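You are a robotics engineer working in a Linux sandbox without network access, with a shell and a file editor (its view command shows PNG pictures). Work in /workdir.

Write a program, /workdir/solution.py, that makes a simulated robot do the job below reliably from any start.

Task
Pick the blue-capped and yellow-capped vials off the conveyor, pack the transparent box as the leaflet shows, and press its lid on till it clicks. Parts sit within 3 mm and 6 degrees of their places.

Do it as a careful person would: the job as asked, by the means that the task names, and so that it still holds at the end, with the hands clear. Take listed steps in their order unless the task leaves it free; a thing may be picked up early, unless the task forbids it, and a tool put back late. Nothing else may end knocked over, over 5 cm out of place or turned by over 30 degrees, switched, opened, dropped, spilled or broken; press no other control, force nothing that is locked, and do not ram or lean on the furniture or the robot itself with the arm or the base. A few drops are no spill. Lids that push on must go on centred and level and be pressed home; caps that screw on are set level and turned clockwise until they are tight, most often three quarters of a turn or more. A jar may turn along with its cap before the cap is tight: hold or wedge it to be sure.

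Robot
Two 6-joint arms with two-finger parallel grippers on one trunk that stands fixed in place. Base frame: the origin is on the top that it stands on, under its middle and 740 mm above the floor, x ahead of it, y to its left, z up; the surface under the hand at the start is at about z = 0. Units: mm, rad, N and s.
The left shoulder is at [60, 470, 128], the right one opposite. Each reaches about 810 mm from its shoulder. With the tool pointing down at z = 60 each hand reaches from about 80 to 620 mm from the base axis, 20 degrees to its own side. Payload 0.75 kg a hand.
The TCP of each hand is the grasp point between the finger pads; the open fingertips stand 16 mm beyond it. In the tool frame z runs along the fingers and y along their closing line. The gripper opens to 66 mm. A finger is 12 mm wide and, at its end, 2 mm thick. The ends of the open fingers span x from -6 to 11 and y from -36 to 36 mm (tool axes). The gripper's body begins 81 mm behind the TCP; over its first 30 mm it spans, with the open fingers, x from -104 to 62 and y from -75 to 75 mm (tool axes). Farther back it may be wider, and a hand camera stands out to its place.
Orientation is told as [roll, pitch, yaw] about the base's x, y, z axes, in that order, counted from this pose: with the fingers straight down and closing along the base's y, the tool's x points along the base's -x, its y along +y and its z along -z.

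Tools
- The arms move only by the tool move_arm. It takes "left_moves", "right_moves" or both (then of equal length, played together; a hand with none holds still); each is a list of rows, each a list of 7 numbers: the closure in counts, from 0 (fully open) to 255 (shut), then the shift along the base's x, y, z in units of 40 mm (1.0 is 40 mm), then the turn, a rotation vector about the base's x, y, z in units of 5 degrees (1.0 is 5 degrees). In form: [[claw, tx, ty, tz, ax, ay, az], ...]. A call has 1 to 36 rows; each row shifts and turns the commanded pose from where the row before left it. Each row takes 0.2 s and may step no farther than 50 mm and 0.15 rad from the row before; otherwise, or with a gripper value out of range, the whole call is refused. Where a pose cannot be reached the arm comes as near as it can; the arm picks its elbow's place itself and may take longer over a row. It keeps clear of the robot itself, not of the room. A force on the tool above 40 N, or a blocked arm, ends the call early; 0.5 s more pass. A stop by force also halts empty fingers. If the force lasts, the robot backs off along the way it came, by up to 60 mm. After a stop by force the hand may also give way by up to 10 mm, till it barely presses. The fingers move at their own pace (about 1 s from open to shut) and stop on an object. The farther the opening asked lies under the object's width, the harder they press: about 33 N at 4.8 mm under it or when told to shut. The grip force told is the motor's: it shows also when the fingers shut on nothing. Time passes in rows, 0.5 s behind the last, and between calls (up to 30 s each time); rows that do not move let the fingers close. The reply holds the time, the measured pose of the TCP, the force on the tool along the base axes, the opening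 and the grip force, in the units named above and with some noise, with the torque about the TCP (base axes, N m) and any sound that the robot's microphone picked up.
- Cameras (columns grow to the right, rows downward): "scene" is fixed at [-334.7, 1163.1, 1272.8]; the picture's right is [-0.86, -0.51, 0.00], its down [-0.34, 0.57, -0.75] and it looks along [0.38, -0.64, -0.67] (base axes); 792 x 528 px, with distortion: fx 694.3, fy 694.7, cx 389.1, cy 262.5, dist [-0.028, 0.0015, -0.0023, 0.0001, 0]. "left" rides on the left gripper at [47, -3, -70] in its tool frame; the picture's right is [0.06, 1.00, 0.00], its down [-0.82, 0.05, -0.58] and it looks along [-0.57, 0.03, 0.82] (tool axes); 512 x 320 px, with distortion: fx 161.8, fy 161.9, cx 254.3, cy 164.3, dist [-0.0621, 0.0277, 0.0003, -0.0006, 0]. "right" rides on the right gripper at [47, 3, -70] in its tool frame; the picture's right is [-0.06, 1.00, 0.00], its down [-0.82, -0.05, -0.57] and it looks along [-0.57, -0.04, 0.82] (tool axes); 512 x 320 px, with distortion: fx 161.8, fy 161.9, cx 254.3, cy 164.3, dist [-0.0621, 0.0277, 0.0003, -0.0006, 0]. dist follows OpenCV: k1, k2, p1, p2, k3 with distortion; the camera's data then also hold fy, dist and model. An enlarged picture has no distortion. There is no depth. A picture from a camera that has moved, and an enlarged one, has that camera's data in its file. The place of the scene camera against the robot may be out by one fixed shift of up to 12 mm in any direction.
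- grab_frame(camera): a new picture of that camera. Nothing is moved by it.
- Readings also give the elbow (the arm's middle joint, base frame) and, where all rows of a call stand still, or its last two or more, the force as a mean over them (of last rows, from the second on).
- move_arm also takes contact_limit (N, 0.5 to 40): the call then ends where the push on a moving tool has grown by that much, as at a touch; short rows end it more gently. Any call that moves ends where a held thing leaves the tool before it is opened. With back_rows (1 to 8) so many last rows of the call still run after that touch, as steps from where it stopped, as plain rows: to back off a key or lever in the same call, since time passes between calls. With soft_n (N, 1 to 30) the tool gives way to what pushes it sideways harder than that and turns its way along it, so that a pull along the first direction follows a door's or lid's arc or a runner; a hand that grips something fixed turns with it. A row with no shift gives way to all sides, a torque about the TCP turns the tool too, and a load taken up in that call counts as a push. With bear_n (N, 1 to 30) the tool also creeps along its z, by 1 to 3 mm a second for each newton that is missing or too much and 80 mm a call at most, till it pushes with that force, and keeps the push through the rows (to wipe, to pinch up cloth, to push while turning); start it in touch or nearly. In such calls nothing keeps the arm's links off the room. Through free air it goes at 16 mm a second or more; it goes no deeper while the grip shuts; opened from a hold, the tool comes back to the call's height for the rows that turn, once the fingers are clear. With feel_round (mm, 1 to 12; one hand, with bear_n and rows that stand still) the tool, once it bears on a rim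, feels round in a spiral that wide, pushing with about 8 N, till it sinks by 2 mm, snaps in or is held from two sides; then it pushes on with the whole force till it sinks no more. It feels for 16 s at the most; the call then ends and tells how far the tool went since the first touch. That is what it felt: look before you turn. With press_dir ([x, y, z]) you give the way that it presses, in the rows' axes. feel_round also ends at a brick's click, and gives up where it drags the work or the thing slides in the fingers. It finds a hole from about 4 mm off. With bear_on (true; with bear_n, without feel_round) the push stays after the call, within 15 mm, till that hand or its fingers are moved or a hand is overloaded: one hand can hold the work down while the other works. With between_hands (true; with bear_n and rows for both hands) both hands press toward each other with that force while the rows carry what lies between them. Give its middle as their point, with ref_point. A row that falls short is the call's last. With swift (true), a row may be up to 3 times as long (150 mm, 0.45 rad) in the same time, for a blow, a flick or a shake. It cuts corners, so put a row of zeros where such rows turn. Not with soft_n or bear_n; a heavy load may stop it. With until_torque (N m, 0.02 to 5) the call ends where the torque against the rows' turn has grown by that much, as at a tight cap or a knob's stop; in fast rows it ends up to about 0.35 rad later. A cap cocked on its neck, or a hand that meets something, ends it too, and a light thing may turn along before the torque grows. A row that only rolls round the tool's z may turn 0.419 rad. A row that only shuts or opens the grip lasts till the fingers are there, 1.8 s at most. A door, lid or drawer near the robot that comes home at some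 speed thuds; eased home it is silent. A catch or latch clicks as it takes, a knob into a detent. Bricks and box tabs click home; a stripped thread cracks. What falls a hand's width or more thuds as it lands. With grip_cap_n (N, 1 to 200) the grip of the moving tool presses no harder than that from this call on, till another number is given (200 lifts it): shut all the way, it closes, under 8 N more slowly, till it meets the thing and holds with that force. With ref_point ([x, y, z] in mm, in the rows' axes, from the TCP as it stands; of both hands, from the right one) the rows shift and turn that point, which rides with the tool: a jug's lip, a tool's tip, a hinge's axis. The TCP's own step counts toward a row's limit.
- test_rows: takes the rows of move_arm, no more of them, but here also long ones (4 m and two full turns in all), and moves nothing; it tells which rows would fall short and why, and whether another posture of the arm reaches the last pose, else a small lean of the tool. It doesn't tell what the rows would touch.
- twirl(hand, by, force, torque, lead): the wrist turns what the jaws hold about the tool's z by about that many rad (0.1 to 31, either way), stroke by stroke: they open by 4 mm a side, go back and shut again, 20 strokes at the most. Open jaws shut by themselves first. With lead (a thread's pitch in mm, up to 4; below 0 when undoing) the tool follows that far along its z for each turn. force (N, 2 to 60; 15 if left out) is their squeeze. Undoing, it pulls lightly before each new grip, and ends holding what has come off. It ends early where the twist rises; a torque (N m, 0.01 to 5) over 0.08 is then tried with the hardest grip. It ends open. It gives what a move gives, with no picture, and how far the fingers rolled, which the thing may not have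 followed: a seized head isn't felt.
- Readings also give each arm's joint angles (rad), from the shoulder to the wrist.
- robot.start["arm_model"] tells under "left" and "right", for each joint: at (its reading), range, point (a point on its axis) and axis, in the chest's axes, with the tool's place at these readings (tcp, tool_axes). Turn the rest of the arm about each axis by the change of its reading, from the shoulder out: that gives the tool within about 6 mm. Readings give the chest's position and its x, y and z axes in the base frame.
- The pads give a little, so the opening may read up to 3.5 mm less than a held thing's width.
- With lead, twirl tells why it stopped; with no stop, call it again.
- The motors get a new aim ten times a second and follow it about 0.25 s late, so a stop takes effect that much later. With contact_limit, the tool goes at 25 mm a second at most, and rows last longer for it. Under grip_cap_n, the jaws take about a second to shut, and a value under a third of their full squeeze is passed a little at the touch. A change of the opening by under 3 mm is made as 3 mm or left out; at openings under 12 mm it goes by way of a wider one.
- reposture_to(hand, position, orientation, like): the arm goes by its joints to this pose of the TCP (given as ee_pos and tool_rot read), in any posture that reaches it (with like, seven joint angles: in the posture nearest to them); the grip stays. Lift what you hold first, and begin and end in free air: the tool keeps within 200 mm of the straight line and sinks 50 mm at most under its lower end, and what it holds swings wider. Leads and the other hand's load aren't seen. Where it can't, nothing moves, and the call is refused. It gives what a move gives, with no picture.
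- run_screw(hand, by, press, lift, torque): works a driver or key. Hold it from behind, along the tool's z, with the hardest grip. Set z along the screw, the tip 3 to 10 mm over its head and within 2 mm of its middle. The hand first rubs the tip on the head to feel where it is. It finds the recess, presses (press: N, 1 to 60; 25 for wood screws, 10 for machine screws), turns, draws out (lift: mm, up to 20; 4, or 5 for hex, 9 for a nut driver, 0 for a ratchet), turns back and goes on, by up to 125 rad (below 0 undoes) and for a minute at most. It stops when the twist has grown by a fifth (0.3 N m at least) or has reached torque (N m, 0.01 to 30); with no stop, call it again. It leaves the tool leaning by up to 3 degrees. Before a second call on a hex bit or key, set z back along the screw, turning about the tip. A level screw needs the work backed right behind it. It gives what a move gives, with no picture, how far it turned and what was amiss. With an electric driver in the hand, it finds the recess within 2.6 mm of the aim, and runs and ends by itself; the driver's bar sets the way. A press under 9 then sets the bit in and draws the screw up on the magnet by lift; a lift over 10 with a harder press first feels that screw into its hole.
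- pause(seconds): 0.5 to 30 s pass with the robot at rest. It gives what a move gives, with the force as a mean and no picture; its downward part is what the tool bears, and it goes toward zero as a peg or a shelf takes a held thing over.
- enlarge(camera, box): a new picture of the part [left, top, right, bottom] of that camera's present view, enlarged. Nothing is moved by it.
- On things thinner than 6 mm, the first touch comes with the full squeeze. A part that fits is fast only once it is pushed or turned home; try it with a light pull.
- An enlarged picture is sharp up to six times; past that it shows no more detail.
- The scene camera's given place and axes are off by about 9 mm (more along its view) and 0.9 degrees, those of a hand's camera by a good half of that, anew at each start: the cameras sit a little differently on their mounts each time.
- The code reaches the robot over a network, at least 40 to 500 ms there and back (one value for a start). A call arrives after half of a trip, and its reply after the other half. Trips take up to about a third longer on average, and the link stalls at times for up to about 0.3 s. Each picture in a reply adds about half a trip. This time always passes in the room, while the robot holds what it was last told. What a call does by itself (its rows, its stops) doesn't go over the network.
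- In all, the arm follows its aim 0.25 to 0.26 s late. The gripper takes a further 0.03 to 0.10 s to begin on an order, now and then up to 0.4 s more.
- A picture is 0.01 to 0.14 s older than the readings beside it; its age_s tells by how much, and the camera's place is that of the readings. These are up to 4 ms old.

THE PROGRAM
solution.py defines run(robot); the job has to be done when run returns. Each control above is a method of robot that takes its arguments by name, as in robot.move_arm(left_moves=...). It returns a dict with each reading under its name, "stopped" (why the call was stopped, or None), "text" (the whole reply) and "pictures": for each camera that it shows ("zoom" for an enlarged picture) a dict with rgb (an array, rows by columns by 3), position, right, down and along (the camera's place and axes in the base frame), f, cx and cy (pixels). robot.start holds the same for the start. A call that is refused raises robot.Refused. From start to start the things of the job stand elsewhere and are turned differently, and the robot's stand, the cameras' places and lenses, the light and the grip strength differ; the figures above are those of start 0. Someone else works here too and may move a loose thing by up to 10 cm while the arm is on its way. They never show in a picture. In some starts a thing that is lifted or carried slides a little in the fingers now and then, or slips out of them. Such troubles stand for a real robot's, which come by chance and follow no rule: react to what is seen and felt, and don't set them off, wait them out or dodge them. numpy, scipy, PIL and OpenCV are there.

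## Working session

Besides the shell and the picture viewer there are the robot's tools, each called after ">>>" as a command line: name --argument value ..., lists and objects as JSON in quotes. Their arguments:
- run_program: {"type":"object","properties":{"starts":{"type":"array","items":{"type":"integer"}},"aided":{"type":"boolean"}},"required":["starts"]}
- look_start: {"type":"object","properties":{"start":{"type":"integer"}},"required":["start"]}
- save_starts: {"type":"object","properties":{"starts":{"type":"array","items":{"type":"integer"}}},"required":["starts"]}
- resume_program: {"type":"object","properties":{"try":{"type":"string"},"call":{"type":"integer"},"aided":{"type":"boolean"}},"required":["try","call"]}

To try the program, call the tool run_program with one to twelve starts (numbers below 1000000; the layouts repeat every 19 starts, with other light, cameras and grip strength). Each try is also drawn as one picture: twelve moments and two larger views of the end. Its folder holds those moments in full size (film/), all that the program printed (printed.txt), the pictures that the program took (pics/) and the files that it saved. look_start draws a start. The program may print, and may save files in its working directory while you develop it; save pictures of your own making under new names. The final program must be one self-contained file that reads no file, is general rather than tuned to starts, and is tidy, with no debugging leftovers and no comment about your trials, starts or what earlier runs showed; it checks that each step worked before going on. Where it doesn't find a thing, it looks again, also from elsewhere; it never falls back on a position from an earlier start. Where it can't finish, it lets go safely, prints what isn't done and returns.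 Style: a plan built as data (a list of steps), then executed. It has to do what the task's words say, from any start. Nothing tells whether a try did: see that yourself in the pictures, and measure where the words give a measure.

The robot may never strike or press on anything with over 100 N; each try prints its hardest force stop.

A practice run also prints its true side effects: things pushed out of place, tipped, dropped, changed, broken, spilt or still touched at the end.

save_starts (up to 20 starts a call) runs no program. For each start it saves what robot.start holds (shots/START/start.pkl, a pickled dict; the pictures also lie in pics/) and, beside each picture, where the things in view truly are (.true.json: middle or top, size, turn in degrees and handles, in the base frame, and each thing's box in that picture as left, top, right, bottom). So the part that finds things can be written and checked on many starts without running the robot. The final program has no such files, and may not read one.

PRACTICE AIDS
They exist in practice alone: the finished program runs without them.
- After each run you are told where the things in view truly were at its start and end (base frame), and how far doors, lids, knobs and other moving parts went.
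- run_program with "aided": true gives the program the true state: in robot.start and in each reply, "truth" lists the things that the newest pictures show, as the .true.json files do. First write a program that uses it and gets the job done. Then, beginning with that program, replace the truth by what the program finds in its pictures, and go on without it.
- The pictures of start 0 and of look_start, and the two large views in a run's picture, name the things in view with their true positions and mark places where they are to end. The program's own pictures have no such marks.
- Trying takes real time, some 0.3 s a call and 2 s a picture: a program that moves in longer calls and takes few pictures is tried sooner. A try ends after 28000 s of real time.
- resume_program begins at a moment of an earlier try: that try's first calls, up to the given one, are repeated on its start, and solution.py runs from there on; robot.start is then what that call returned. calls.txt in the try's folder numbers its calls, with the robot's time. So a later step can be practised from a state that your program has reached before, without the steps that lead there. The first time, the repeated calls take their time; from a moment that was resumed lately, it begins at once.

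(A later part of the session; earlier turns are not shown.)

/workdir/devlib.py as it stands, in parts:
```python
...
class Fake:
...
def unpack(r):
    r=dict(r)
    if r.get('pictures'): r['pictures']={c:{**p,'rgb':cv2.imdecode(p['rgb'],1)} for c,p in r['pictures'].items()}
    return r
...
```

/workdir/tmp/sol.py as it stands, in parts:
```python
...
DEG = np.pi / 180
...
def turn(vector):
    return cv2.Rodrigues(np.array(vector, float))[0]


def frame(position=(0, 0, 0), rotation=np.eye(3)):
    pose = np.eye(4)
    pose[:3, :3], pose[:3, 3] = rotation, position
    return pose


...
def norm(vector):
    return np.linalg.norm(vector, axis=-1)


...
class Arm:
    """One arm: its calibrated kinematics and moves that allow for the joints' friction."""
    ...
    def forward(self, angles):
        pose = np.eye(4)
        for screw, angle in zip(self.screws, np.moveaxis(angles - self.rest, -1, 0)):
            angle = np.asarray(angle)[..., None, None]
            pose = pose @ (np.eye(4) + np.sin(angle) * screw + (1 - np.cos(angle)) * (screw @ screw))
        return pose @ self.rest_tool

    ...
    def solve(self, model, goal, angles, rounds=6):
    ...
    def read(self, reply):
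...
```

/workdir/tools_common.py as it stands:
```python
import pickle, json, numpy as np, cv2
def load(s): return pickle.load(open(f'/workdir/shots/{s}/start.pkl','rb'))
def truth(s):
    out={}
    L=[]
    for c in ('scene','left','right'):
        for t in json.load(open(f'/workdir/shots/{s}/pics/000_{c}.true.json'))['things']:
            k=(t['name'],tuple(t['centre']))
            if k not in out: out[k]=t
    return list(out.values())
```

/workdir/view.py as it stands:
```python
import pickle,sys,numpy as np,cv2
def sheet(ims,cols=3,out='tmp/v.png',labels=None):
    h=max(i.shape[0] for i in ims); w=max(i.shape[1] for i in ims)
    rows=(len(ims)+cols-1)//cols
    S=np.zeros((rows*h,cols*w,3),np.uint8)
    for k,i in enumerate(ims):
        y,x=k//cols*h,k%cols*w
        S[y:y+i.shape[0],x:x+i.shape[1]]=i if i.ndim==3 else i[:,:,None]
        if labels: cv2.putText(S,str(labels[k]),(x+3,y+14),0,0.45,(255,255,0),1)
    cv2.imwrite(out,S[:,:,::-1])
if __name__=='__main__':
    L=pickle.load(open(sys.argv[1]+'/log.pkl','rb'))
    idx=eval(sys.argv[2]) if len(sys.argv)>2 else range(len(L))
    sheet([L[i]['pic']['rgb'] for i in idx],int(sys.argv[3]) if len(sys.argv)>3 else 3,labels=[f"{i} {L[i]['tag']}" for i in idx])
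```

```bash
cd /workdir && for r in 039_start554 039_start553 032_start333; do echo == $r; sed -n '/STEP 2 /,/STEP 3 /p' runs/$r/log.txt | cut -c1-150 | grep -E "nudge|sinks|grasp" | head -22; done
```

```text
== 039_start554
[30] grasp left insert [227.87 238.44   0.  ] -> [286.31 -26.24   4.  ] cost 1.7 lean 10 z 39.4
[38]     nudge miss [ 0.21 -1.24  0.66 -0.35  0.01 -0.13] z 30.8 F [-3.7  6.5  1.6]
[46]     nudge miss [-0.13  0.67  2.    0.24 -0.15 -0.18] z 75.5 F [  9.4 -16.9   1. ]
[48]     nudge miss [-1.24  0.42 -0.16 -0.07 -0.01 -0.14] z 68.4 F [  6.8 -16.3   1.5]
[49]     nudge miss [ 0.39 -0.42 -0.42 -0.55 -0.2  -0.15] z 66.6 F [  7.2 -16.8  -0.2]
[50]     nudge miss [-0.56  0.48  5.5  -0.53 -0.36 -0.09] z 59.0 F [-0.4 -2.1  0.4]
[51]   sinks True off [-0.43  1.1  54.37  0.68 -0.3  -0.09]
[52]     nudge miss [-1.25  0.95 15.19 -1.63 -0.91 -0.03] z 20.2 F [ 3.6 -8.1  5.5]
[53]     nudge miss [-0.89  0.34 13.19 -1.16 -0.59 -0.13] z 18.2 F [-7.  12.6 -1.3]
[54]     nudge miss [ 0.2  -0.54 12.49 -1.11 -0.43  0.07] z 17.5 F [-6.1 11.9 -0.7]
[55]     nudge miss [ 0.79 -0.71 11.32 -1.02 -0.58  0.06] z 16.4 F [-5.2 11.1 -0.2]
[56]     nudge miss [ 0.31 -1.22 11.45 -1.11 -0.5  -0.26] z 16.5 F [-2.7  5.5  1.1]
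[57]     nudge miss [ 0.32 -1.09 11.05 -1.01 -0.7  -0.22] z 16.1 F [-1.6  2.9  0.3]
[57]   sinks False off [ 0.32 -1.09 11.55 -1.01 -0.7  -0.22]
[62]     nudge miss [ 1.06  1.97 -5.36  0.34  0.16  0.16] z 68.2 F [  7.9 -15.6   1. ]
[64]     nudge miss [-0.51  1.18 -0.42  0.21  0.24  0.1 ] z 68.1 F [  7.3 -13.3  -0.4]
[65]     nudge miss [-0.72 -0.26 -0.43 -0.1  -0.16  0.09] z 66.6 F [  7.7 -16.    0.4]
[66]     nudge miss [-1.42 -0.28 -0.3  -0.23 -0.07  0.02] z 65.2 F [  7.2 -14.1  -0.2]
[67]     nudge miss [-0.23  0.35  5.09 -0.54 -0.24 -0.02] z 58.6 F [ 2.  -6.2  2.1]
[68]   sinks True off [ 0.04  0.43 54.06 -0.58 -0.25  0.03]
[69]     nudge miss [-1.44  1.15 13.61 -1.63 -0.78 -0.17] z 18.7 F [ 1.6 -3.9  3.6]
[70]     nudge miss [ 0.48  0.46 11.5  -1.44 -0.85 -0.33] z 16.5 F [-6.3 12.7 -1. ]
== 039_start553
[30] grasp left insert [159.69 187.86   0.  ] -> [ 266.79 -122.88    4.  ] cost 5.5 lean 30 z 40.6
[45]     nudge miss [ 0.43  1.94 -4.    0.43 -0.11 -0.1 ] z 69.0 F [  6.6 -19.8  -0.1]
[47]     nudge miss [ 0.23  0.19  0.92 -0.15 -0.09 -0.1 ] z 68.9 F [  5.8 -18.   -1.2]
[48]     nudge miss [ 0.32  0.09  5.95 -0.76 -0.21  0.01] z 58.9 F [ 1.9 -6.7  3.1]
[49]   sinks True off [ 0.25  0.14 54.7  -0.66 -0.26 -0.11]
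[50]     nudge miss [-0.38  1.87 15.27 -1.78 -0.59  0.1 ] z 19.7 F [-0.7 -2.5  3.4]
[51]     nudge miss [-0.06  1.22 12.16 -1.4  -0.36  0.32] z 16.6 F [-5.  10.4  0. ]
[52]     nudge miss [-0.23  1.01 10.56 -1.21 -0.19  0.29] z 15.0 F [-6.4 16.8 -0.3]
[53]     nudge miss [ 0.09  0.87 10.51 -1.16 -0.27  0.26] z 15.0 F [-4.3 13.7 -1.7]
[54]     nudge miss [-0.74  1.71  8.64 -1.   -0.3   0.15] z 13.1 F [-3.6 13.7 -0.6]
[55]     nudge miss [-0.81  1.04 11.15 -0.96 -0.05  0.12] z 15.6 F [-5.6 16.7 -1.4]
[55]   sinks False off [-0.81  1.04 11.65 -0.96 -0.05  0.12]
[60]     nudge miss [ 0.61  1.22 -1.96 -0.11 -0.18  0.  ] z 71.0 F [ 0.6 -2.3  3.1]
[62]     nudge miss [ 0.19 -0.8   0.14 -0.05  0.03  0.03] z 68.1 F [-5.3 18.4 -2.8]
[63]     nudge miss [-0.29  0.17 -1.33  0.15  0.14  0.1 ] z 65.1 F [0.  2.2 2.1]
[64]     nudge miss [-0.05  0.68  0.66  0.24  0.24  0.05] z 53.6 F [ 0.3 -0.2  2.7]
[65]   sinks True off [ 0.05  0.75 49.72  0.33  0.22 -0.05]
[66]     nudge miss [-1.08  2.14  5.41 -0.28  0.05 -0.07] z 9.9 F [ 2.  -5.6  4.7]
[67]     nudge miss [-1.66  2.14  0.75  0.1   0.09 -0.07] z 5.2 F [-5.4 14.6 -0.5]
[68]     nudge miss [-1.31  1.39  0.08  0.03  0.05 -0.12] z 4.6 F [-5.8 15.8  0.1]
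[69]     nudge miss [-0.85  0.82  0.96  0.19  0.22  0.17] z 5.4 F [-6.9 16.5 -1.6]
[70]     nudge miss [-0.72  0.25 -0.07 -0.04  0.11  0.06] z 4.4 F [ 1.9 -6.2  4.3]
== 032_start333
[30] grasp left insert [140.91 284.5    0.  ] -> [187.65 -24.67   4.  ] cost 0.5 lean 5 z 38.8
[47]     nudge miss [-1.32 -0.63  0.75 -0.01  0.01  0.01] z 73.7 F [  4.7 -17.7   1.1]
[49]     nudge miss [-1.03  0.05 -1.05 -0.21 -0.14  0.05] z 66.9 F [  4.8 -16.4   0.3]
[50]     nudge miss [-0.28  0.71 -0.26 -0.17 -0.13  0.04] z 66.2 F [  3.6 -15.8   0.9]
[51]     nudge miss [-0.87  0.24  0.2  -0.49  0.26  0.04] z 65.2 F [  4.2 -17.5   0.6]
[52]     nudge miss [ 1.55  0.75  5.49 -0.72 -0.5  -0.03] z 58.5 F [ 1.8 -5.2  2.9]
[53]   sinks True off [ 1.49  0.79 54.59 -0.64 -0.54  0.08]
[54]     nudge miss [ 0.9   1.99 14.   -1.44 -0.8  -0.74] z 18.5 F [ 0.8 -3.2  4.2]
[55]     nudge miss [ 1.08  1.69  9.85 -1.13 -0.77 -0.66] z 14.3 F [-3.2 12.7 -0.1]
[56]     nudge miss [ 0.71  1.26  9.8  -1.17 -0.57 -0.44] z 14.3 F [-4.3 13.8 -1.3]
[57]     nudge miss [ 1.21  1.27 10.34 -0.99 -0.64 -0.36] z 14.8 F [-3.4 11.6 -1.5]
[58]     nudge miss [ 0.52  0.66 10.43 -1.15 -0.48 -0.38] z 14.9 F [-3.2  8.2  0.7]
[59]     nudge miss [ 1.08  1.33 10.86 -0.87 -0.57 -0.31] z 15.3 F [-4.3 14.8 -2.1]
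[59]   sinks False off [ 1.08  1.33 11.36 -0.87 -0.57 -0.31]
[64]     nudge miss [ 0.8   0.57  1.03 -0.03  0.15  0.11] z 74.0 F [-3.3 11.2 -0.3]
[66]     nudge miss [-0.28 -0.52  0.49  0.09 -0.15 -0.07] z 68.4 F [ 0.  -2.3  4.9]
[67]     nudge miss [-0.67 -0.48 -0.2   0.18  0.07 -0.42] z 52.8 F [ 0.2 -2.1  3.6]
[68]   sinks True off [-0.55 -1.27 48.5  -1.95  0.29  0.61]
[69]     nudge miss [-1.91  2.33 -0.5  -0.07 -0.01 -0.76] z 4.0 F [-1.9  9.7  1.3]
[70]     nudge miss [-1.13  0.33 -0.41  0.2   0.03 -0.61] z 4.1 F [-4.9 16.4 -1.1]
[71]     nudge miss [-0.72 -0.85 -0.29 -0.1  -0.01 -0.42] z 4.2 F [ 0.5 -5.5  3.5]
[72]     nudge miss [-0.59 -0.87 -0.53 -0.09 -0.04 -0.43] z 3.9 F [ 0.1  1.4 -0.1]
```

```bash
cd /workdir && cat > lag.py <<'EOF'
# true commanded pose (integrated rows) against the measured joints
from devlib import *
def lags(run,side):
    st,log=pickle.load(open(f'/workdir/runs/{run}/rec.pkl','rb')); a=Arm(Fake(unpack(st)),side)
    cmd=a.forward(a.angles); aim=a.angles.copy(); out={}
    for i,(n,k,r) in enumerate(log,1):
        if n!='move_arm' or side+'_moves' not in k: continue
        before=a.angles
        for row in k[side+'_moves']:
            cmd=frame(cmd[:3,3]+np.array(row[1:4])*40,turn(np.array(row[4:])*5*DEG)@cmd[:3,:3]); aim=a.solve(a.forward,cmd,aim)
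        a.read(r)
        if r['stopped'] or 'bear_n' in k: cmd=a.forward(a.angles); aim=a.angles.copy()
        out[i]=((aim-a.angles)/DEG,(a.angles-before)/DEG,a.force,a.reading[:3,3],np.array(r[side+'_ft_torque']),len(k[side+'_moves']),r['text'])
    return out
if __name__=='__main__':
    L=lags(sys.argv[1],sys.argv[2])
    for i in range(int(sys.argv[3]),int(sys.argv[4])):
        if i in L: l=L[i]; print(i,'lag',l[0],'moved',l[1],'F',l[2],'T',l[4],'z %.1f'%l[3][2],l[5])
EOF
python lag.py 039_start554 left 33 80
```

```text
34 lag [ 0.05  0.11  0.37 -0.28 -0.22  0.49] moved [ -3.56 -46.11  65.09 -15.55 -17.11  76.94] F [ 5.7 -7.3 -1.1] T [-0.26 -0.04 -0.07] z 103.4 13
35 lag [-0.04  1.72  0.21 -0.06 -0.9   0.46] moved [-1.49  2.7   4.48  1.76 -7.48 -1.22] F [ 0.2 -0.9  4.4] T [0.27 0.04 0.02] z 69.5 6
37 lag [ 0.09  2.19 -0.13 -0.58 -0.9   0.48] moved [-0.28  3.89  3.19 -0.86 -7.53  2.1 ] F [ 0.9 -1.2  4.9] T [0.25 0.16 0.07] z 38.5 8
38 lag [ 0.26  2.25 -0.87 -0.85 -0.69  0.62] moved [ 0.07  0.33 -0.31  0.01 -0.23 -0.58] F [-3.7  6.5  1.6] T [0.21 0.17 0.11] z 38.2 3
39 lag [ 0.26  2.06 -0.67 -0.81 -0.7   0.96] moved [-0.    0.19 -0.2  -0.04  0.01 -0.34] F [-3.5  6.3  1.3] T [-0.11  0.06  0.01] z 38.2 3
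40 lag [ 0.26  1.99 -0.59 -0.83 -0.71  1.  ] moved [-0.    0.06 -0.08  0.02  0.02 -0.04] F [-3.7  4.9  0.4] T [-0.08  0.04 -0.01] z 38.2 3
41 lag [-0.01  0.08 -0.67 -0.11 -0.25  0.15] moved [ 0.27 -8.61 -7.48  1.81 16.03 -2.72] F [-0.5 -1.1 -7.7] T [-0.21 -0.14 -0.03] z 110.8 8
43 lag [ 0.59 -0.12 -0.48 -1.11 -0.15  0.25] moved [  4.44  48.61 -71.92  14.07  23.16 -74.41] F [-7.4 16.2 -5.2] T [-0.23 -0.16  0.05] z 131.8 13
44 lag [ 0.75 -2.45  0.33 -1.62 -0.69  0.64] moved [ 0.29 -0.51  4.08 -0.7  -3.66 -0.3 ] F [  8.9 -17.7   1.2] T [ 0.24  0.19 -0.03] z 114.9 3
46 lag [ 0.67 -2.47  0.77 -1.41 -1.27  0.67] moved [ 0.21 -0.59  1.66 -0.42 -1.99  0.02] F [  9.4 -16.9   1. ] T [ 0.2   0.2  -0.05] z 111.6 4
48 lag [ 0.43 -2.44  0.85 -1.25 -1.51  0.61] moved [ 0.   -0.07  1.53  0.3  -1.67 -0.13] F [  6.8 -16.3   1.5] T [0.29 0.03 0.01] z 104.4 4
49 lag [ 0.49 -2.36  0.6  -1.54 -1.1   0.89] moved [-0.14 -0.09  0.55  0.09 -0.96 -0.26] F [  7.2 -16.8  -0.2] T [ 0.31  0.06 -0.02] z 102.5 3
50 lag [ 0.6  -0.28  0.29 -1.45 -0.9   0.94] moved [ 0.13 -0.07  1.58 -0.15 -1.58  0.08] F [-0.4 -2.1  0.4] T [-0.05 -0.17 -0.03] z 95.0 6
52 lag [ 0.32  0.49  0.57 -1.47 -0.76  1.12] moved [ -0.16  -0.08   8.08   1.01 -10.33  -1.31] F [ 3.6 -8.1  5.5] T [ 0.35  0.02 -0.18] z 55.6 16
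53 lag [ 0.36  0.56 -0.49 -1.41 -0.83  1.19] moved [-0.05  0.73 -0.95  0.07  0.81 -0.09] F [-7.  12.6 -1.3] T [-0.22 -0.04  0.01] z 53.7 6
54 lag [ 0.47  0.19  0.   -1.53 -1.07  1.18] moved [-0.11  0.38 -0.54  0.1   0.26  0.08] F [-6.1 11.9 -0.7] T [ 0.02 -0.08 -0.04] z 53.0 6
55 lag [ 0.68  0.03  0.07 -1.52 -0.98  1.1 ] moved [ 0.03  0.17 -0.08 -0.19 -0.08  0.07] F [-5.2 11.1 -0.2] T [0.   0.05 0.04] z 51.9 6
56 lag [ 0.68  0.    0.13 -1.5  -1.    1.28] moved [ 0.    0.03 -0.06  0.19  0.03 -0.38] F [-2.7  5.5  1.1] T [ 0.03 -0.08 -0.03] z 52.0 5
57 lag [ 0.58  0.01  0.05 -1.44 -0.91  1.27] moved [ 0.1  -0.    0.07 -0.28 -0.08  0.22] F [-1.6  2.9  0.3] T [-0.24 -0.06  0.03] z 51.6 5
58 lag [ 0.57 -2.84  1.26 -1.62 -1.76  1.1 ] moved [  0.02  -2.69 -10.8   -0.43  13.26   1.08] F [ 0.3  1.4 -6.8] T [-0.25 -0.08  0.02] z 131.2 8
59 lag [ 0.34 -1.26  1.28 -1.37 -1.55  0.63] moved [-0.01  0.07 -2.51 -0.26  3.52  1.2 ] F [-5.8 11.6 -6.3] T [-0.25 -0.03 -0.02] z 143.3 3
60 lag [ 0.42 -0.88  1.72 -1.29 -2.01  0.78] moved [-0.19 -0.04  3.79  0.26 -3.33 -1.  ] F [ 1.4 -4.1  2.9] T [ 0.28  0.07 -0.04] z 123.8 5
62 lag [ 0.53 -2.68  1.22 -1.39 -1.62  1.06] moved [-0.35 -0.25  4.42  0.91 -5.36 -0.53] F [  7.9 -15.6   1. ] T [ 0.28  0.07 -0.03] z 103.7 6
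64 lag [ 0.83 -2.58  1.17 -1.5  -1.87  1.02] moved [ 0.14 -0.09  0.19  0.12 -0.21  0.03] F [  7.3 -13.3  -0.4] T [ 0.29  0.09 -0.06] z 103.6 3
65 lag [ 0.69 -2.5   1.   -1.46 -1.61  0.8 ] moved [ 0.19 -0.09  0.49 -0.23 -0.89  0.13] F [  7.7 -16.    0.4] T [ 0.24  0.16 -0.05] z 102.0 3
66 lag [ 0.44 -2.44  0.84 -1.41 -1.5   0.66] moved [ 0.   -0.07  0.4   0.18 -0.39 -0.15] F [  7.2 -14.1  -0.2] T [ 0.31  0.04 -0.01] z 100.6 3
67 lag [ 0.45 -0.56  0.65 -1.43 -1.37  0.75] moved [-0.15 -0.03  1.38  0.11 -1.66 -0.41] F [ 2.  -6.2  2.1] T [ 0.27  0.07 -0.01] z 93.9 5
69 lag [ 0.62  0.34  0.5  -1.65 -0.94  1.21] moved [ 0.07  0.97  6.41  0.55 -8.54 -1.26] F [ 1.6 -3.9  3.6] T [ 0.29  0.09 -0.03] z 53.7 16
70 lag [ 0.49  0.46 -0.77 -1.69 -0.45  1.61] moved [-0.11  0.54 -0.56 -0.11  0.18 -0.21] F [-6.3 12.7 -1. ] T [-0.1   0.03  0.04] z 51.6 6
71 lag [ 0.73  0.06 -0.1  -1.77 -0.74  1.61] moved [ 0.    0.42 -0.7   0.07  0.31 -0.  ] F [-5.6 11.3  0. ] T [-0.16 -0.18  0.04] z 51.4 5
72 lag [ 0.59  0.06 -0.11 -1.53 -0.73  1.3 ] moved [ 0.13  0.01 -0.01 -0.23 -0.    0.31] F [-4.   9.5 -0.8] T [-0.23 -0.05  0.07] z 51.3 5
73 lag [ 0.36  0.06 -0.12 -1.37 -0.7   1.31] moved [-0.01 -0.    0.    0.04 -0.02 -0.01] F [-1.2  3.3 -0.7] T [-0.11 -0.16 -0.02] z 51.3 5
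74 lag [ 0.41  0.06 -0.19 -1.6  -0.7   1.52] moved [-0.05 -0.    0.08  0.23 -0.01 -0.2 ] F [-0.9  1.9  0.6] T [ 0.05 -0.03 -0.02] z 51.0 5
75 lag [ 0.54 -2.35 -0.32 -1.74 -0.48  1.13] moved [-0.09 -3.64 -8.61 -0.53 11.47  1.27] F [ 0.7 -1.  -7.5] T [-0.26 -0.06 -0.01] z 127.3 8
76 lag [ 0.73  0.06 -0.26 -1.7  -0.66  0.85] moved [ 0.02  0.11 -4.85 -0.41  6.21  1.36] F [-7.  13.9 -4.3] T [-0.2  -0.07 -0.03] z 150.8 3
77 lag [ 0.67 -0.22  1.15 -1.24 -1.48  0.94] moved [ 0.09  1.45  2.86 -0.17 -3.37 -0.69] F [ 1.  -1.3  3.9] T [0.29 0.12 0.  ] z 122.6 5
79 lag [ 0.56 -0.38  1.   -1.37 -1.27  1.25] moved [-0.13  0.24  2.67  0.46 -2.99 -0.32] F [ 1.5 -4.1  3.8] T [ 0.27  0.03 -0.09] z 106.8 6
```

```bash
cd /workdir && cat > band.py <<'EOF'
from lag import *
from multiprocessing import Pool
def job(d):
    run=d.split('/')[-2]; out=[]
    for side in ('left','right'):
        L=lags(run,side); K=sorted(L); B=[[] for _ in range(6)]
        for a,b in zip(K,K[1:]):
            la,ma=L[a][:2]; lb,mb=L[b][:2]
            if np.abs(mb).max()>8 or L[b][5]>9 or L[a][5]>9 or L[b][3][2]<75 or L[a][3][2]<75: continue
            for j in range(6):
                if ma[j]*mb[j]<0 and min(abs(ma[j]),abs(mb[j]))>0.35: B[j].append(((lb[j]-la[j])*np.sign(mb[j])/2,norm(L[b][3][:2]-[60,470*(1 if side=='left' else -1)])))
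        out.append((run,side,B))
    return out
if __name__=='__main__':
    ds=sorted(d for r in ('032','039') for d in glob.glob(f'/workdir/runs/{r}_*/rec.pkl'))
    with Pool(2) as p: O=sum(p.map(job,ds),[])
    pickle.dump(O,open('tmp/band.pkl','wb'))
    for run,side,B in O:
        print(run[-3:],side[0],' | '.join('%2d %5.2f±%.2f'%(len(b),np.median([x[0] for x in b]),np.std([x[0] for x in b])) if b else ' '*13 for b in B))
EOF
export OMP_NUM_THREADS=1 OPENBLAS_NUM_THREADS=1; time python band.py; sed -n '/STEP 17/,$p' runs/039_start534/log.txt | cut -c1-150 | head -60
```

```text
t12 l               |  1  1.11±0.00 |  1  0.38±0.00 |  4  0.02±0.08 |               | 10 -0.01±0.11
t12 r               |  1  0.95±0.00 |  2  0.52±0.05 |  4  0.05±0.05 |  1  0.23±0.00 |  5  0.04±0.09
208 l  1  0.10±0.00 |  1  0.18±0.00 |  2  0.31±0.06 |  4 -0.01±0.04 |  1  0.09±0.00 |  4  0.07±0.11
208 r  1  0.14±0.00 |  2  1.15±0.07 |  2  0.61±0.28 |  3  0.06±0.07 |  2  0.28±0.19 |  2 -0.09±0.03
320 l  3  0.05±0.04 |  2  0.55±0.50 |  1  0.42±0.00 | 11  0.07±0.12 |  1  0.20±0.00 |  5 -0.04±0.13
320 r               |               | 10  0.42±0.15 |  7 -0.10±0.07 |  3  0.26±0.10 |  9 -0.01±0.07
331 l               |  1  0.99±0.00 |  4  0.27±0.06 |  5 -0.03±0.10 |  2  0.05±0.02 |  1  0.04±0.00
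331 r  3  0.14±0.06 |  1  1.02±0.00 |  7  0.45±0.15 |  9  0.00±0.20 |  3  0.20±0.07 |  9 -0.02±0.26
333 l  3  0.02±0.03 |  1  1.32±0.00 |  6  0.33±0.05 |  7  0.03±0.08 |  6  0.03±0.10 | 11  0.01±0.19
333 r  2  0.07±0.03 |               |  4  0.45±0.06 |  5  0.02±0.07 |  3  0.20±0.05 |  3 -0.24±0.19
349 l               |  1  1.07±0.00 |  4  0.28±0.13 |  3  0.02±0.03 |  1  0.26±0.00 |  2 -0.10±0.10
349 r  4  0.02±0.03 |  1  0.91±0.00 |  1  0.46±0.00 |  4 -0.08±0.09 |               |  2  0.11±0.12
352 l               |  1  1.19±0.00 |  6  0.27±0.07 |  2  0.04±0.03 |  7  0.11±0.05 |  5  0.09±0.05
352 r  2  0.05±0.13 |               |  2  0.30±0.06 |  3  0.02±0.16 |  2  0.06±0.04 |  7 -0.08±0.24
371 l               |  2  1.13±0.10 |  2  0.44±0.06 |  4  0.03±0.05 |  1  0.35±0.00 |  2  0.16±0.02
371 r  2  0.14±0.06 |               |  3  0.36±0.10 |  2  0.18±0.08 |  4  0.29±0.13 |  3 -0.04±0.04
378 l  3  0.05±0.03 |  2  1.02±0.02 |  5  0.40±0.17 |  6  0.08±0.09 |  2  0.07±0.15 |  3  0.26±0.12
378 r               |               | 24  0.34±0.13 | 14  0.07±0.13 | 17  0.12±0.16 | 18  0.04±0.18
388 l  1  0.10±0.00 |  1  0.92±0.00 |  1  0.63±0.00 |  5  0.07±0.02 |  1  0.29±0.00 |  2 -0.02±0.05
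388 r  1  0.08±0.00 |  1  1.01±0.00 |  7  0.36±0.19 |  9 -0.03±0.13 |  7  0.14±0.12 |  6 -0.04±0.14
391 l  3  0.03±0.02 |  2  0.84±0.45 | 10  0.15±0.10 |  6 -0.01±0.10 |  5  0.09±0.09 |  3  0.06±0.16
391 r               |               |  6  0.33±0.20 |  2  0.08±0.09 |  2  0.26±0.26 |  1  0.08±0.00
398 l  5  0.04±0.04 |  2  0.76±0.47 |  2  0.36±0.02 |  5  0.04±0.07 |               |  2  0.09±0.15
398 r  1  0.03±0.00 |               |  6  0.36±0.08 |  4  0.08±0.09 |  2  0.11±0.05 |  5  0.02±0.10
506 l  3  0.11±0.04 |  2  1.35±0.12 |  5  0.30±0.17 |  8  0.06±0.08 |  7  0.01±0.15 |  5  0.05±0.05
506 r               |  2  1.09±0.00 | 13  0.23±0.20 |  4  0.06±0.09 |  6  0.09±0.04 | 10 -0.00±0.12
520 l               |  1  1.17±0.00 |  4  0.21±0.04 |  2  0.04±0.06 |  2  0.05±0.13 |  4  0.01±0.13
520 r  1  0.06±0.00 |  3  0.83±0.35 |  4  0.20±0.09 |  4  0.03±0.11 |  2  0.16±0.04 | 13 -0.03±0.13
521 l  3  0.02±0.17 |  1  1.02±0.00 |  6  0.36±0.12 |  5  0.09±0.13 |  4  0.20±0.10 |  3  0.04±0.21
521 r  5  0.07±0.05 |               |  8  0.47±0.15 | 12  0.03±0.08 |  6  0.28±0.11 | 10  0.08±0.14
534 l               |  1  0.54±0.00 | 11  0.35±0.27 |  9  0.05±0.13 | 14  0.06±0.18 |  8 -0.01±0.22
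534 r  3  0.06±0.01 |  1  0.99±0.00 |  4  0.37±0.13 |  7  0.02±0.08 |  2  0.24±0.02 |  9  0.08±0.09
538 l  1  0.13±0.00 |  1  1.10±0.00 |  1  0.39±0.00 |  3 -0.05±0.01 |               |  2  0.10±0.10
538 r               |  1  0.86±0.00 |  1  0.30±0.00 |  2  0.04±0.10 |  2  0.07±0.02 |  3  0.06±0.08
539 l  2  0.08±0.06 |  3  0.97±0.13 |  2  0.37±0.23 |  5 -0.09±0.18 |  2  0.22±0.21 |  8  0.04±0.12
539 r  2 -0.03±0.06 |  1  0.86±0.00 |  2  0.30±0.04 |  1  0.05±0.00 |               |  2 -0.14±0.08
550 l  1  0.14±0.00 |  2  0.61±0.39 |  4  0.39±0.15 |  3  0.04±0.04 |               |  3  0.05±0.09
550 r               |  2  0.98±0.06 | 10  0.38±0.10 |  8  0.05±0.11 |  2  0.23±0.07 |  6  0.03±0.13
553 l               |               |  5  0.34±0.09 |  4  0.10±0.06 |  2  0.09±0.02 |  3  0.16±0.23
553 r  2  0.08±0.08 |  1  1.23±0.00 |  8  0.29±0.06 | 11  0.04±0.08 |  3  0.05±0.07 |  7 -0.02±0.09
554 l  1  0.09±0.00 |  1  1.30±0.00 |  7  0.14±0.26 |  5  0.06±0.09 |  4  0.16±0.14 |  5  0.02±0.07
554 r  4  0.05±0.09 |  1  0.71±0.00 |  6  0.44±0.20 |  2  0.02±0.01 |  1  0.09±0.00 |  7 -0.02±0.16
560 l  2  0.09±0.04 |  1  1.08±0.00 |  9  0.53±0.12 |  9  0.03±0.11 |  8  0.23±0.17 |  6  0.02±0.13
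560 r  1  0.11±0.00 |               |  2  0.32±0.01 |  2  0.12±0.06 |  2  0.10±0.04 |  1  0.16±0.00
567 l  6  0.05±0.05 |  2  0.45±0.46 |  2  0.48±0.04 |  5  0.08±0.07 |  2  0.27±0.05 |  7  0.09±0.09
567 r  1  0.01±0.00 |               |  4  0.45±0.09 |  3  0.02±0.09 |  4  0.28±0.15 |  8  0.01±0.18
568 l  8  0.07±0.10 |  3  0.83±0.34 |  9  0.42±0.12 |  7  0.04±0.11 |  8  0.11±0.15 |  8 -0.04±0.18
568 r  1  0.02±0.00 |               | 11  0.25±0.13 |  6  0.02±0.12 |  6 -0.03±0.12 |  3 -0.06±0.14
[513] STEP 17 press the lid on till it clicks
[515] found lid [ 246.77 -429.54    0.  ] 152
[515] grasp right lid [ 246.77 -429.54    0.  ] -> [ 265.79 -122.93   56.  ] cost 1.5 lean 10 z 31.4
[521]   measured [-1.79  1.49  0.63  0.09  0.25 -0.  ]
[525]   drawn to [ 244.98 -408.05    0.63] 122 [-6.1 -5.1 -1. ]
[527]   load at pinch x,y 0.18 0.14 height 21.9 swing -10.3 roll 0.1 share 0.94 n 44 w 13.2
[527]   picked width 13.2 held [ 4.1   0.11 21.58]
[531]   load at pinch x,y -0.08 0.02 height 22.1 swing -10.2 roll 0.1 share 0.91 n 42 w 13.2
[531]   holder kept
[532]     nudge miss [-0.42 -0.84  1.12 -0.07 -0.11 -0.21] z 75.0 F [-0.4  0.   2.9]
[533]   load at pinch x,y 0.02 0.01 height 22.1 swing -10.3 roll 0.1 share 0.91 n 43 w 13.2
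[533]   holder kept
[534]     nudge miss [-0.11 -0.67  0.32 -0.03 -0.1   0.33] z 69.2 F [-1.2  0.3  3.2]
[535]     nudge miss [ 1.    1.96  2.5   0.55  0.15 -0.03] z 60.4 F [-0.1 -0.4  6. ]
[536]   load at pinch x,y -0.07 -0.03 height 22.1 swing -9.8 roll 0.2 share 0.89 n 41 w 13.2
[536]   sinks True off [1.14 2.24 3.52 1.07 0.   0.02]
[537]     nudge miss [ 0.96  2.04  2.58  0.76 -0.18 -0.07] z 60.0 F [ 1.7  0.3 11.7]
[538]     nudge miss [ 0.91  1.98  2.54  0.68 -0.24 -0.08] z 60.0 F [-0.2 -1.6  5.7]
[539]     nudge miss [ 0.93  2.02  2.57  0.64 -0.27 -0.07] z 60.0 F [ 0.4 -2.2  5.3]
[540]     nudge miss [ 0.93  2.02  2.57  0.64 -0.27 -0.07] z 60.0 F [1.8 1.4 7.1]
[541]     nudge miss [ 0.85  2.02  2.57  0.64 -0.27 -0.07] z 60.0 F [-2.1 -1.2  3.8]
[542]     nudge miss [ 0.83  1.84  2.56  0.58 -0.24 -0.08] z 60.0 F [-1.1 -1.5  4.2]
[543]   load at pinch x,y -0.08 0.10 height 22.1 swing -9.1 roll 0.1 share 0.87 n 40 w 13.2
[543]   sinks True off [ 0.74  2.44  2.95  1.31 -0.18 -0.23]
[544]   bear 12 [0.9, 0.4, -0.3] [-1.8, -2.4, 8.2]
[545]   bear 19 [0.5, 0.2, -0.1] [-1.2, -1.0, 17.2]
[546]   bear 24 [1.2, 0.1, 0.3] [-1.1, -4.4, 24.0]
[547]   bear 29 [0.4, 0.2, -0.5] [-2.4, -5.6, 31.2]
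[548]   bear 2 [0.6, -0.2, 0.2] [-0.7, -2.1, 5.9]
[548] TROUBLE the lid does not click
[552]   load at pinch x,y 0.37 0.15 height 21.5 swing -9.9 roll 0.2 share 1.00 n 47 w 13.2
[553]     nudge miss [-4.   -0.59  0.9   0.08  0.13  0.17] z 1.5 F [-0.5 -1.4  3.7]
[554]     nudge miss [ 1.24  0.83  1.02  0.01 -0.3  -0.28] z 1.6 F [-7.5 -2.5  1. ]
[556] STEP 17 press the lid on till it clicks
[558] found lid [ 246.47 -407.2     0.  ] 122
[558] grasp right lid [ 246.47 -407.2     0.  ] -> [ 265.79 -122.93   56.  ] cost 3.9 lean 15 z 31.9
[564]   measured [-0.37  0.2   0.87  0.23  0.09 -0.12]
[567]   drawn to [ 246.1  -407.      0.87] 122 [-1.3 -0.2 10.4]
[569]   load at pinch x,y -0.50 0.14 height 22.5 swing -15.2 roll -0.0 share 0.94 n 44 w 13.2
[569]   picked width 13.2 held [ 5.4   0.14 21.68]
[573]   load at pinch x,y -0.61 0.03 height 22.7 swing -15.2 roll 0.0 share 0.94 n 44 w 13.2
[573]   holder kept
[574]     nudge miss [-0.65  0.13  1.45 -0.09  0.28 -0.02] z 75.2 F [0.  0.3 4.2]
[575]   load at pinch x,y -0.57 -0.00 height 22.7 swing -15.2 roll 0.0 share 0.89 n 41 w 13.2
[575]   holder kept
[576]     nudge miss [ 0.41 -0.5  -0.15  0.24 -0.28  0.05] z 68.6 F [0.  0.9 4.4]
[577]     nudge miss [ 0.14 -1.15  0.48  0.    0.16 -0.06] z 58.2 F [1.5 0.1 5.5]
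[578]   load at pinch x,y -0.66 -0.02 height 22.7 swing -15.2 roll -0.0 share 0.89 n 41 w 13.2
[578]   sinks True off [ 0.31 -0.98  1.57  0.07  0.11 -0.06]
[579]   load at pinch x,y -0.65 -0.13 height 22.7 swing -15.2 roll -0.1 share 0.91 n 42 w 13.2
[579]   sinks True off [ 0.39 -0.98  1.51  0.08  0.19 -0.08]
[580]   bear 12 [0.2, 0.8, 0.4] [-1.9, -6.9, 10.1]
[580]    ## ['heard: snap']
[581]   bear 2 [-0.3, -0.4, -0.2] [-0.6, -6.4, 6.9]
[583] STEP 18 take the hands clear
real	0m26.397s
user	0m48.083s
sys	0m0.739s
```

```bash
cd /workdir && ls && ls old && wc -l src/*.py && cp -r src old/src_039 && cat src/20_arm.py
```

```text
band.py
cal18.py
cams.py
cmp.py
dev
devlib.py
edit.py
explib.py
geo.py
ins.py
lag.py
lay.py
mk.sh
mkres.py
old
pics
plot.py
pv.py
rp.py
runs
shape.py
shots
slides.py
solution.py
src
st.py
start0
sv.py
sv2.py
sv3.py
sv4.py
sv5.py
t1.py
t10.py
t11.py
t12.py
t13.py
t14.py
t15.py
t16.py
t17.py
t18.py
t19.py
t2.py
t20.py
t21.py
t22.py
t23.py
t24.py
t25.py
t26.py
t27.py
t28.py
t29.py
t3.py
t30.py
t31.py
t32.py
t33.py
t34.py
t35.py
t36.py
t37.py
t38.py
t39.py
t4.py
t40.py
t41.py
t42.py
t43.py
t44.py
t45.py
t46.py
t47.py
t48.py
t49.py
t5.py
t50.py
t51.py
t52.py
t53.py
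t54.py
t55.py
t56.py
t6.py
t7.py
t8.py
t9.py
tidy1.py
tmp
tools_common.py
view.py
vw.py
world.py
e1.py
e2.py
e3.py
e4.py
e5.py
e6.py
e7.py
e8.py
g1.py
g2.py
g3.py
g4.py
g5.py
g6.py
g7.py
g8.py
g9.py
solution_dev_032.py
solution_final_033.py
src_023
src_024
src_027
src_033
src_0730
src_0830
src_0845
   23 src/00_head.py
   76 src/10_geometry.py
  241 src/20_arm.py
  247 src/30_vision.py
  215 src/40_parts.py
  294 src/50_bench.py
  252 src/60_hands.py
  201 src/70_job.py
   44 src/90_plan.py
 1593 total

# ---------------------------------------------------------------- arms

JOINTS = [0, 1, 3, 4, 5, 6]
PLAY = np.array([0.12, 0.75, 0.4, 0.1, 0.15, 0.1]) * DEG     # how far friction lets each joint trail
WRIST = np.array([0.0, 0.0, -200.0])                         # in the tool frame
FULL_OPENING = 66.0
TIP = 16.0                                                   # the fingertips lie this far beyond the TCP
PINCH = frame((2.5, 0.0, TIP - 7))                           # amid the part of the pads that grips
# Spread of an arm's unknowns: joint offsets, camera mount, give under gravity, footing on the bench.
SPREAD = np.r_[np.full(6, 2 * DEG), 4, 4, 7, np.full(3, 0.6 * DEG), np.full(4, 0.3 * DEG / 300),
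               2, 2, 2, 0.5 * DEG, 0.5 * DEG]


def finger_span(z):
    """A finger's lowest and highest tool x, and its thickness, at tool z."""
    back = np.clip(TIP - z, 0, None)
    return -2 - 0.42 * back, 9.5 + 0.24 * back, np.minimum(2 + 0.36 * back, 24)


def camera_pose(picture):
    axes = np.array([picture['right'], picture['down'], picture['along']]).T
    return frame(picture['position'], Rotation.from_matrix(axes).as_matrix())


class Arm:
    """One arm: its calibrated kinematics and moves that allow for the joints' friction."""

    def __init__(self, robot, side):
        self.robot, self.side = robot, side
        start, model = robot.start, robot.start['arm_model'][side]
        chest = frame(start['chest position'])
        points = carry(chest, np.array(model['point'])[JOINTS])
        axes = np.array(model['axis'])[JOINTS]
        self.screws = np.zeros((6, 4, 4))
        for screw, point, axis in zip(self.screws, points, axes / norm(axes)[:, None]):
            screw[:3, :3] = np.cross(np.eye(3), axis)
            screw[:3, 3] = np.cross(point, axis)
        self.rest = np.array(model['at'])[JOINTS]
        self.limits = np.array(model['range'])[JOINTS]
        self.limits[[2, 4], 0] = 0.12           # neither the elbow nor the wrist is to be straightened
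        self.rest_tool = chest @ frame(model['tcp'], Rotation.from_matrix(np.array(model['tool_axes']).T).as_matrix())
        self.shoulder = points[1]
        self.sign = np.sign(self.shoulder[1])
        self.errors = np.zeros(len(SPREAD))
        self.lead = np.zeros(6)                 # how far each joint's aim lies ahead of the joint
        self.claw = 0.0
        self.calibrated = False
        self.heard = ''
        self.load = None                        # the thing in the fingers, with its pose in the tool frame
        self.read(start)
        self.mount = inv(self.reading) @ camera_pose(start['pictures'][side])
        self.mountings = [np.c_[np.diag([10, 0.4, 0.4, 0.4]), [10, 0, 0, 0]]]
        self.wide = View(start['pictures'][side], self)

    def forward(self, angles):
        pose = np.eye(4)
        for screw, angle in zip(self.screws, np.moveaxis(angles - self.rest, -1, 0)):
            angle = np.asarray(angle)[..., None, None]
            pose = pose @ (np.eye(4) + np.sin(angle) * screw + (1 - np.cos(angle)) * (screw @ screw))
        return pose @ self.rest_tool

    def levers(self, angles):
        """How much the hand rises per radian of the four joints that bear its weight."""
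        nudged = self.forward(angles[..., None, :] + np.vstack([np.zeros(6), np.eye(6)[1:5] * 1e-4]))
        heights = nudged[..., 2, 3] + nudged[..., 2, 2] * WRIST[2] / 2
        return (heights[..., 1:] - heights[..., :1]) / 1e-4

    def tool_at(self, angles, errors=None, levers=None):
        """Where the tool truly is when the motors read these angles."""
        errors = self.errors if errors is None else errors
        true = angles + errors[:6]
        true[..., 1:5] -= errors[12:16] * (self.levers(angles) if levers is None else levers)
        foot = self.shoulder * [1, 1, 0]
        return frame(foot + errors[16:19], turn([*errors[19:21], 0])) @ frame(-foot) @ self.forward(true)

    def lens(self, errors=None):
        """The camera's pose in the tool frame."""
        return self.mount @ twist((self.errors if errors is None else errors)[6:12])

    @property
    def tool(self):
        return self.tool_at(self.angles)

    @staticmethod
    def rates(model, angles):
        """A model's pose at these angles and its Jacobian."""
        poses = model(angles + np.vstack([np.zeros(6), np.eye(6) * 1e-5]))
        return poses[0], gap(poses[:1], poses[1:]).T / 1e-5

    def solve(self, model, goal, angles, rounds=6):
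        scale = np.r_[1, 1, 1, 200, 200, 200][:, None]
        for _ in range(rounds):
            pose, rates = self.rates(model, angles)
            rates, miss = rates * scale, gap(pose, goal) * scale[:, 0]
            if norm(miss) < 1e-3:
                break
            angles = angles + np.linalg.solve(rates.T @ rates + 20 * np.eye(6), rates.T @ miss)
        return angles

    def blend(self, angles, pose):
        """The joint angles that best agree with noisy readings of themselves and of the tool's pose."""
        model, rates = self.rates(self.forward, angles)
        weights = 1 / np.repeat([0.12, 0.05 * DEG], 3)
        rates, miss = rates * weights[:, None], gap(model, pose) * weights
        return angles + np.linalg.solve(rates.T @ rates + np.eye(6) / (0.04 * DEG) ** 2, rates.T @ miss)

    def read(self, reply):
        key = self.side + '_'
        rotation = Rotation.from_euler('xyz', reply[key + 'tool_rot']).as_matrix() @ DOWN
        self.reading = frame(reply[key + 'ee_pos'], rotation)
        self.angles = self.blend(np.array(reply[key + 'joint angles'])[JOINTS], self.reading)
        self.width = reply[key + 'gripper_width']
        self.force = np.array(reply[key + 'ft_force'])
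        self.heard += str(reply.get('heard') or '')

    def read_camera(self, told):
        """Takes a picture's pose as a newer reading.  How far out the camera sits, and the one
        shift by which these poses are off, are worked out from all pictures so far."""
        usual = np.array([47.25, -2.8 * self.sign, -70.0])
        self.mountings.append(np.c_[self.reading[:3, :3] @ usual, np.eye(3), (told - self.reading)[:3, 3]])
        rows = np.vstack(self.mountings)
        scale, *shift = np.linalg.lstsq(rows[:, :4], rows[:, 4], rcond=None)[0]
        self.mount[:3, 3] = scale * usual
        angles = self.solve(self.forward, inv(frame(shift)) @ told @ inv(self.mount), self.angles)
        self.lead, self.angles = self.lead + self.angles - angles, angles

    def bearing(self, point):
        return np.arctan2(point[1] - self.shoulder[1], point[0] - self.shoulder[0])

    def route(self, start, goal, pace):
        """Poses from start to goal on an arc round the shoulder that does not wind up the wrist."""
        def polar(pose):
            offset, bearing, yaw = pose[:3, 3] - self.shoulder, self.bearing(pose[:3, 3]), tool_yaw(pose)
            lean = untwist(frame(rotation=turn(-Z * yaw) @ pose[:3, :3] @ DOWN))[3:]
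            return np.r_[bearing, norm(offset[:2]), offset[2], wrap(yaw - bearing), lean]

        def poses(count):
            return np.array([frame(self.shoulder + radius * spokes(bearing) + height * Z,
                                   turn(Z * (bearing + yaw)) @ turn(lean) @ DOWN)
                             for bearing, radius, height, yaw, *lean in np.linspace(*ends, count + 1)])

        ends = polar(start), polar(goal)
        coarse = poses(8)
        steps = gap(coarse[:-1], coarse[1:])
        longest = max(norm(steps[:, :3]).max() / pace, norm(steps[:, 3:]).max() / min(0.12, pace / 100))
        return poses(max(1, int(np.ceil(8 * longest))))

    def send(self, steps, **options):
        """Plays steps (shift and rotation vector each); returns why the arm stopped, or None."""
        rows = [[self.claw, *map(float, step[:3] / 40), *map(float, step[3:] / (5 * DEG))] for step in steps]
        for first in range(0, len(rows), 36):
            reply = self.robot.move_arm(**{self.side + '_moves': rows[first:first + 36]}, **options)
            self.read(reply)
            if reply['stopped']:
                return reply['stopped']
        return None

    def follow(self, trail, touching=False):
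        """Takes the joints through these angles, aiming each past them by its play."""
        aims, lead, resting = [self.angles + self.lead], np.clip(self.lead, -PLAY, PLAY), self.angles
        for angles in trail:
            moving = np.abs(angles - resting) > 0.02 * DEG
            lead = np.where(moving, np.sign(angles - resting) * PLAY, lead)
            if len(aims) == 1:
                aims.append(resting + lead)
            aims.append(angles + lead)
            resting = np.where(moving, angles, resting)
        poses, before, steps = self.forward(np.array(aims)), self.angles, []
        for step in gap(poses[:-1], poses[1:]):
            count = int(max(norm(step[:3]) / 48, norm(step[3:]) / 0.145)) + 1
            steps += [step / count] * count
        stopped = self.send([*steps, np.zeros(6)])
        if stopped:
            self.lead = np.zeros(6)
            raise Trouble(f'the {self.side} arm was {stopped.split(";")[0]}')
        self.lead = aims[-1] - self.angles
        if not touching:
            self.lead = np.where(np.abs(self.angles - before) > 0.3 * DEG, lead, np.clip(self.lead, -PLAY, PLAY))

    def trail(self, goals, pace):
        """The joint angles on the way through these true poses, or None if the arm cannot take it."""
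        trail, start = [self.angles], self.tool
        for goal in goals:
            for pose in self.route(start, goal, pace)[1:]:
                angles = self.solve(self.tool_at, pose, trail[-1], 4)
                beyond = np.abs(angles - self.limits.mean(1)) - np.ptp(self.limits, axis=1) / 2 + 0.02
                if (beyond > 0).any() or np.abs(angles - trail[-1]).max() > 0.6:
                    return None
                trail.append(angles)
            trail.append(trail[-1])
            start = goal
        return trail[1:-1]

    def move(self, *goals, pace=36.0, touching=False):
        trail = self.trail(goals, pace)
        if trail is None:
            raise Trouble(f'the {self.side} arm cannot reach there')
        self.follow(trail, touching)

    def pull_up(self, height, pace=14.0):
        """Straight up if the joints allow it, else as straight as they do."""
        trail = self.trail([shifted(self.tool, Z * height)], pace)
        if trail is None:
            self.send([np.r_[Z * pace, 0, 0, 0]] * int(height / pace + 1))
        else:
            self.follow(trail)

    def nudge(self, goal, point, pace=4.0, touching=False):
        """A small exact move of a point of the tool.  The shoulder has too much play to turn
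        back by a little, so the tool tilts slightly instead."""
        pose, rates = self.rates(lambda angles: self.tool_at(angles) @ frame(point), self.angles)
        miss = gap(pose, goal @ frame(point))
        step = np.linalg.solve(rates, miss)
        if step[1] * self.lead[1] < 0.5 * abs(step[1]) * PLAY[1] and abs(step[1]) < 0.5 * DEG:
            weights = np.array([10, 10, 2, 2 / DEG, 2 / DEG, 10 / DEG])
            others = [0, 2, 3, 4, 5]
            step = np.zeros(6)
            step[others] = np.linalg.lstsq(rates[:, others] * weights[:, None], miss * weights, rcond=None)[0]
        count = int(max(norm(miss[:3]) / pace, norm(miss[3:]) / (2 * DEG))) + 1
        self.follow(self.angles + np.linspace(0, 1, count + 1)[1:, None] * step, touching)

    def set_opening(self, width):
        """Sets the opening that the next move will ask for."""
        self.claw = float(np.clip(255 * (1 - width / FULL_OPENING), 0, 255))

    def grip(self, width):
        """Opens or shuts the fingers and waits till they rest."""
        self.set_opening(width)
        for _ in range(4):
            before = self.width
            self.send(np.zeros((3, 6)))
            if abs(self.width - width) < 0.6 or abs(self.width - before) < 0.3:
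                break


def astride(yaw, lean, height, setback):
    """The tool pose astride an upright axis at the origin, with the fingertips down to this height."""
    axes = attitude(yaw, lean)
    corners = np.array([[x, 0, TIP] for x in finger_span(TIP)[:2]]) - PINCH[:3, 3]
    return frame(Z * (height - (corners @ axes[2]).min()) - setback * spokes(yaw), axes) @ inv(PINCH)
```

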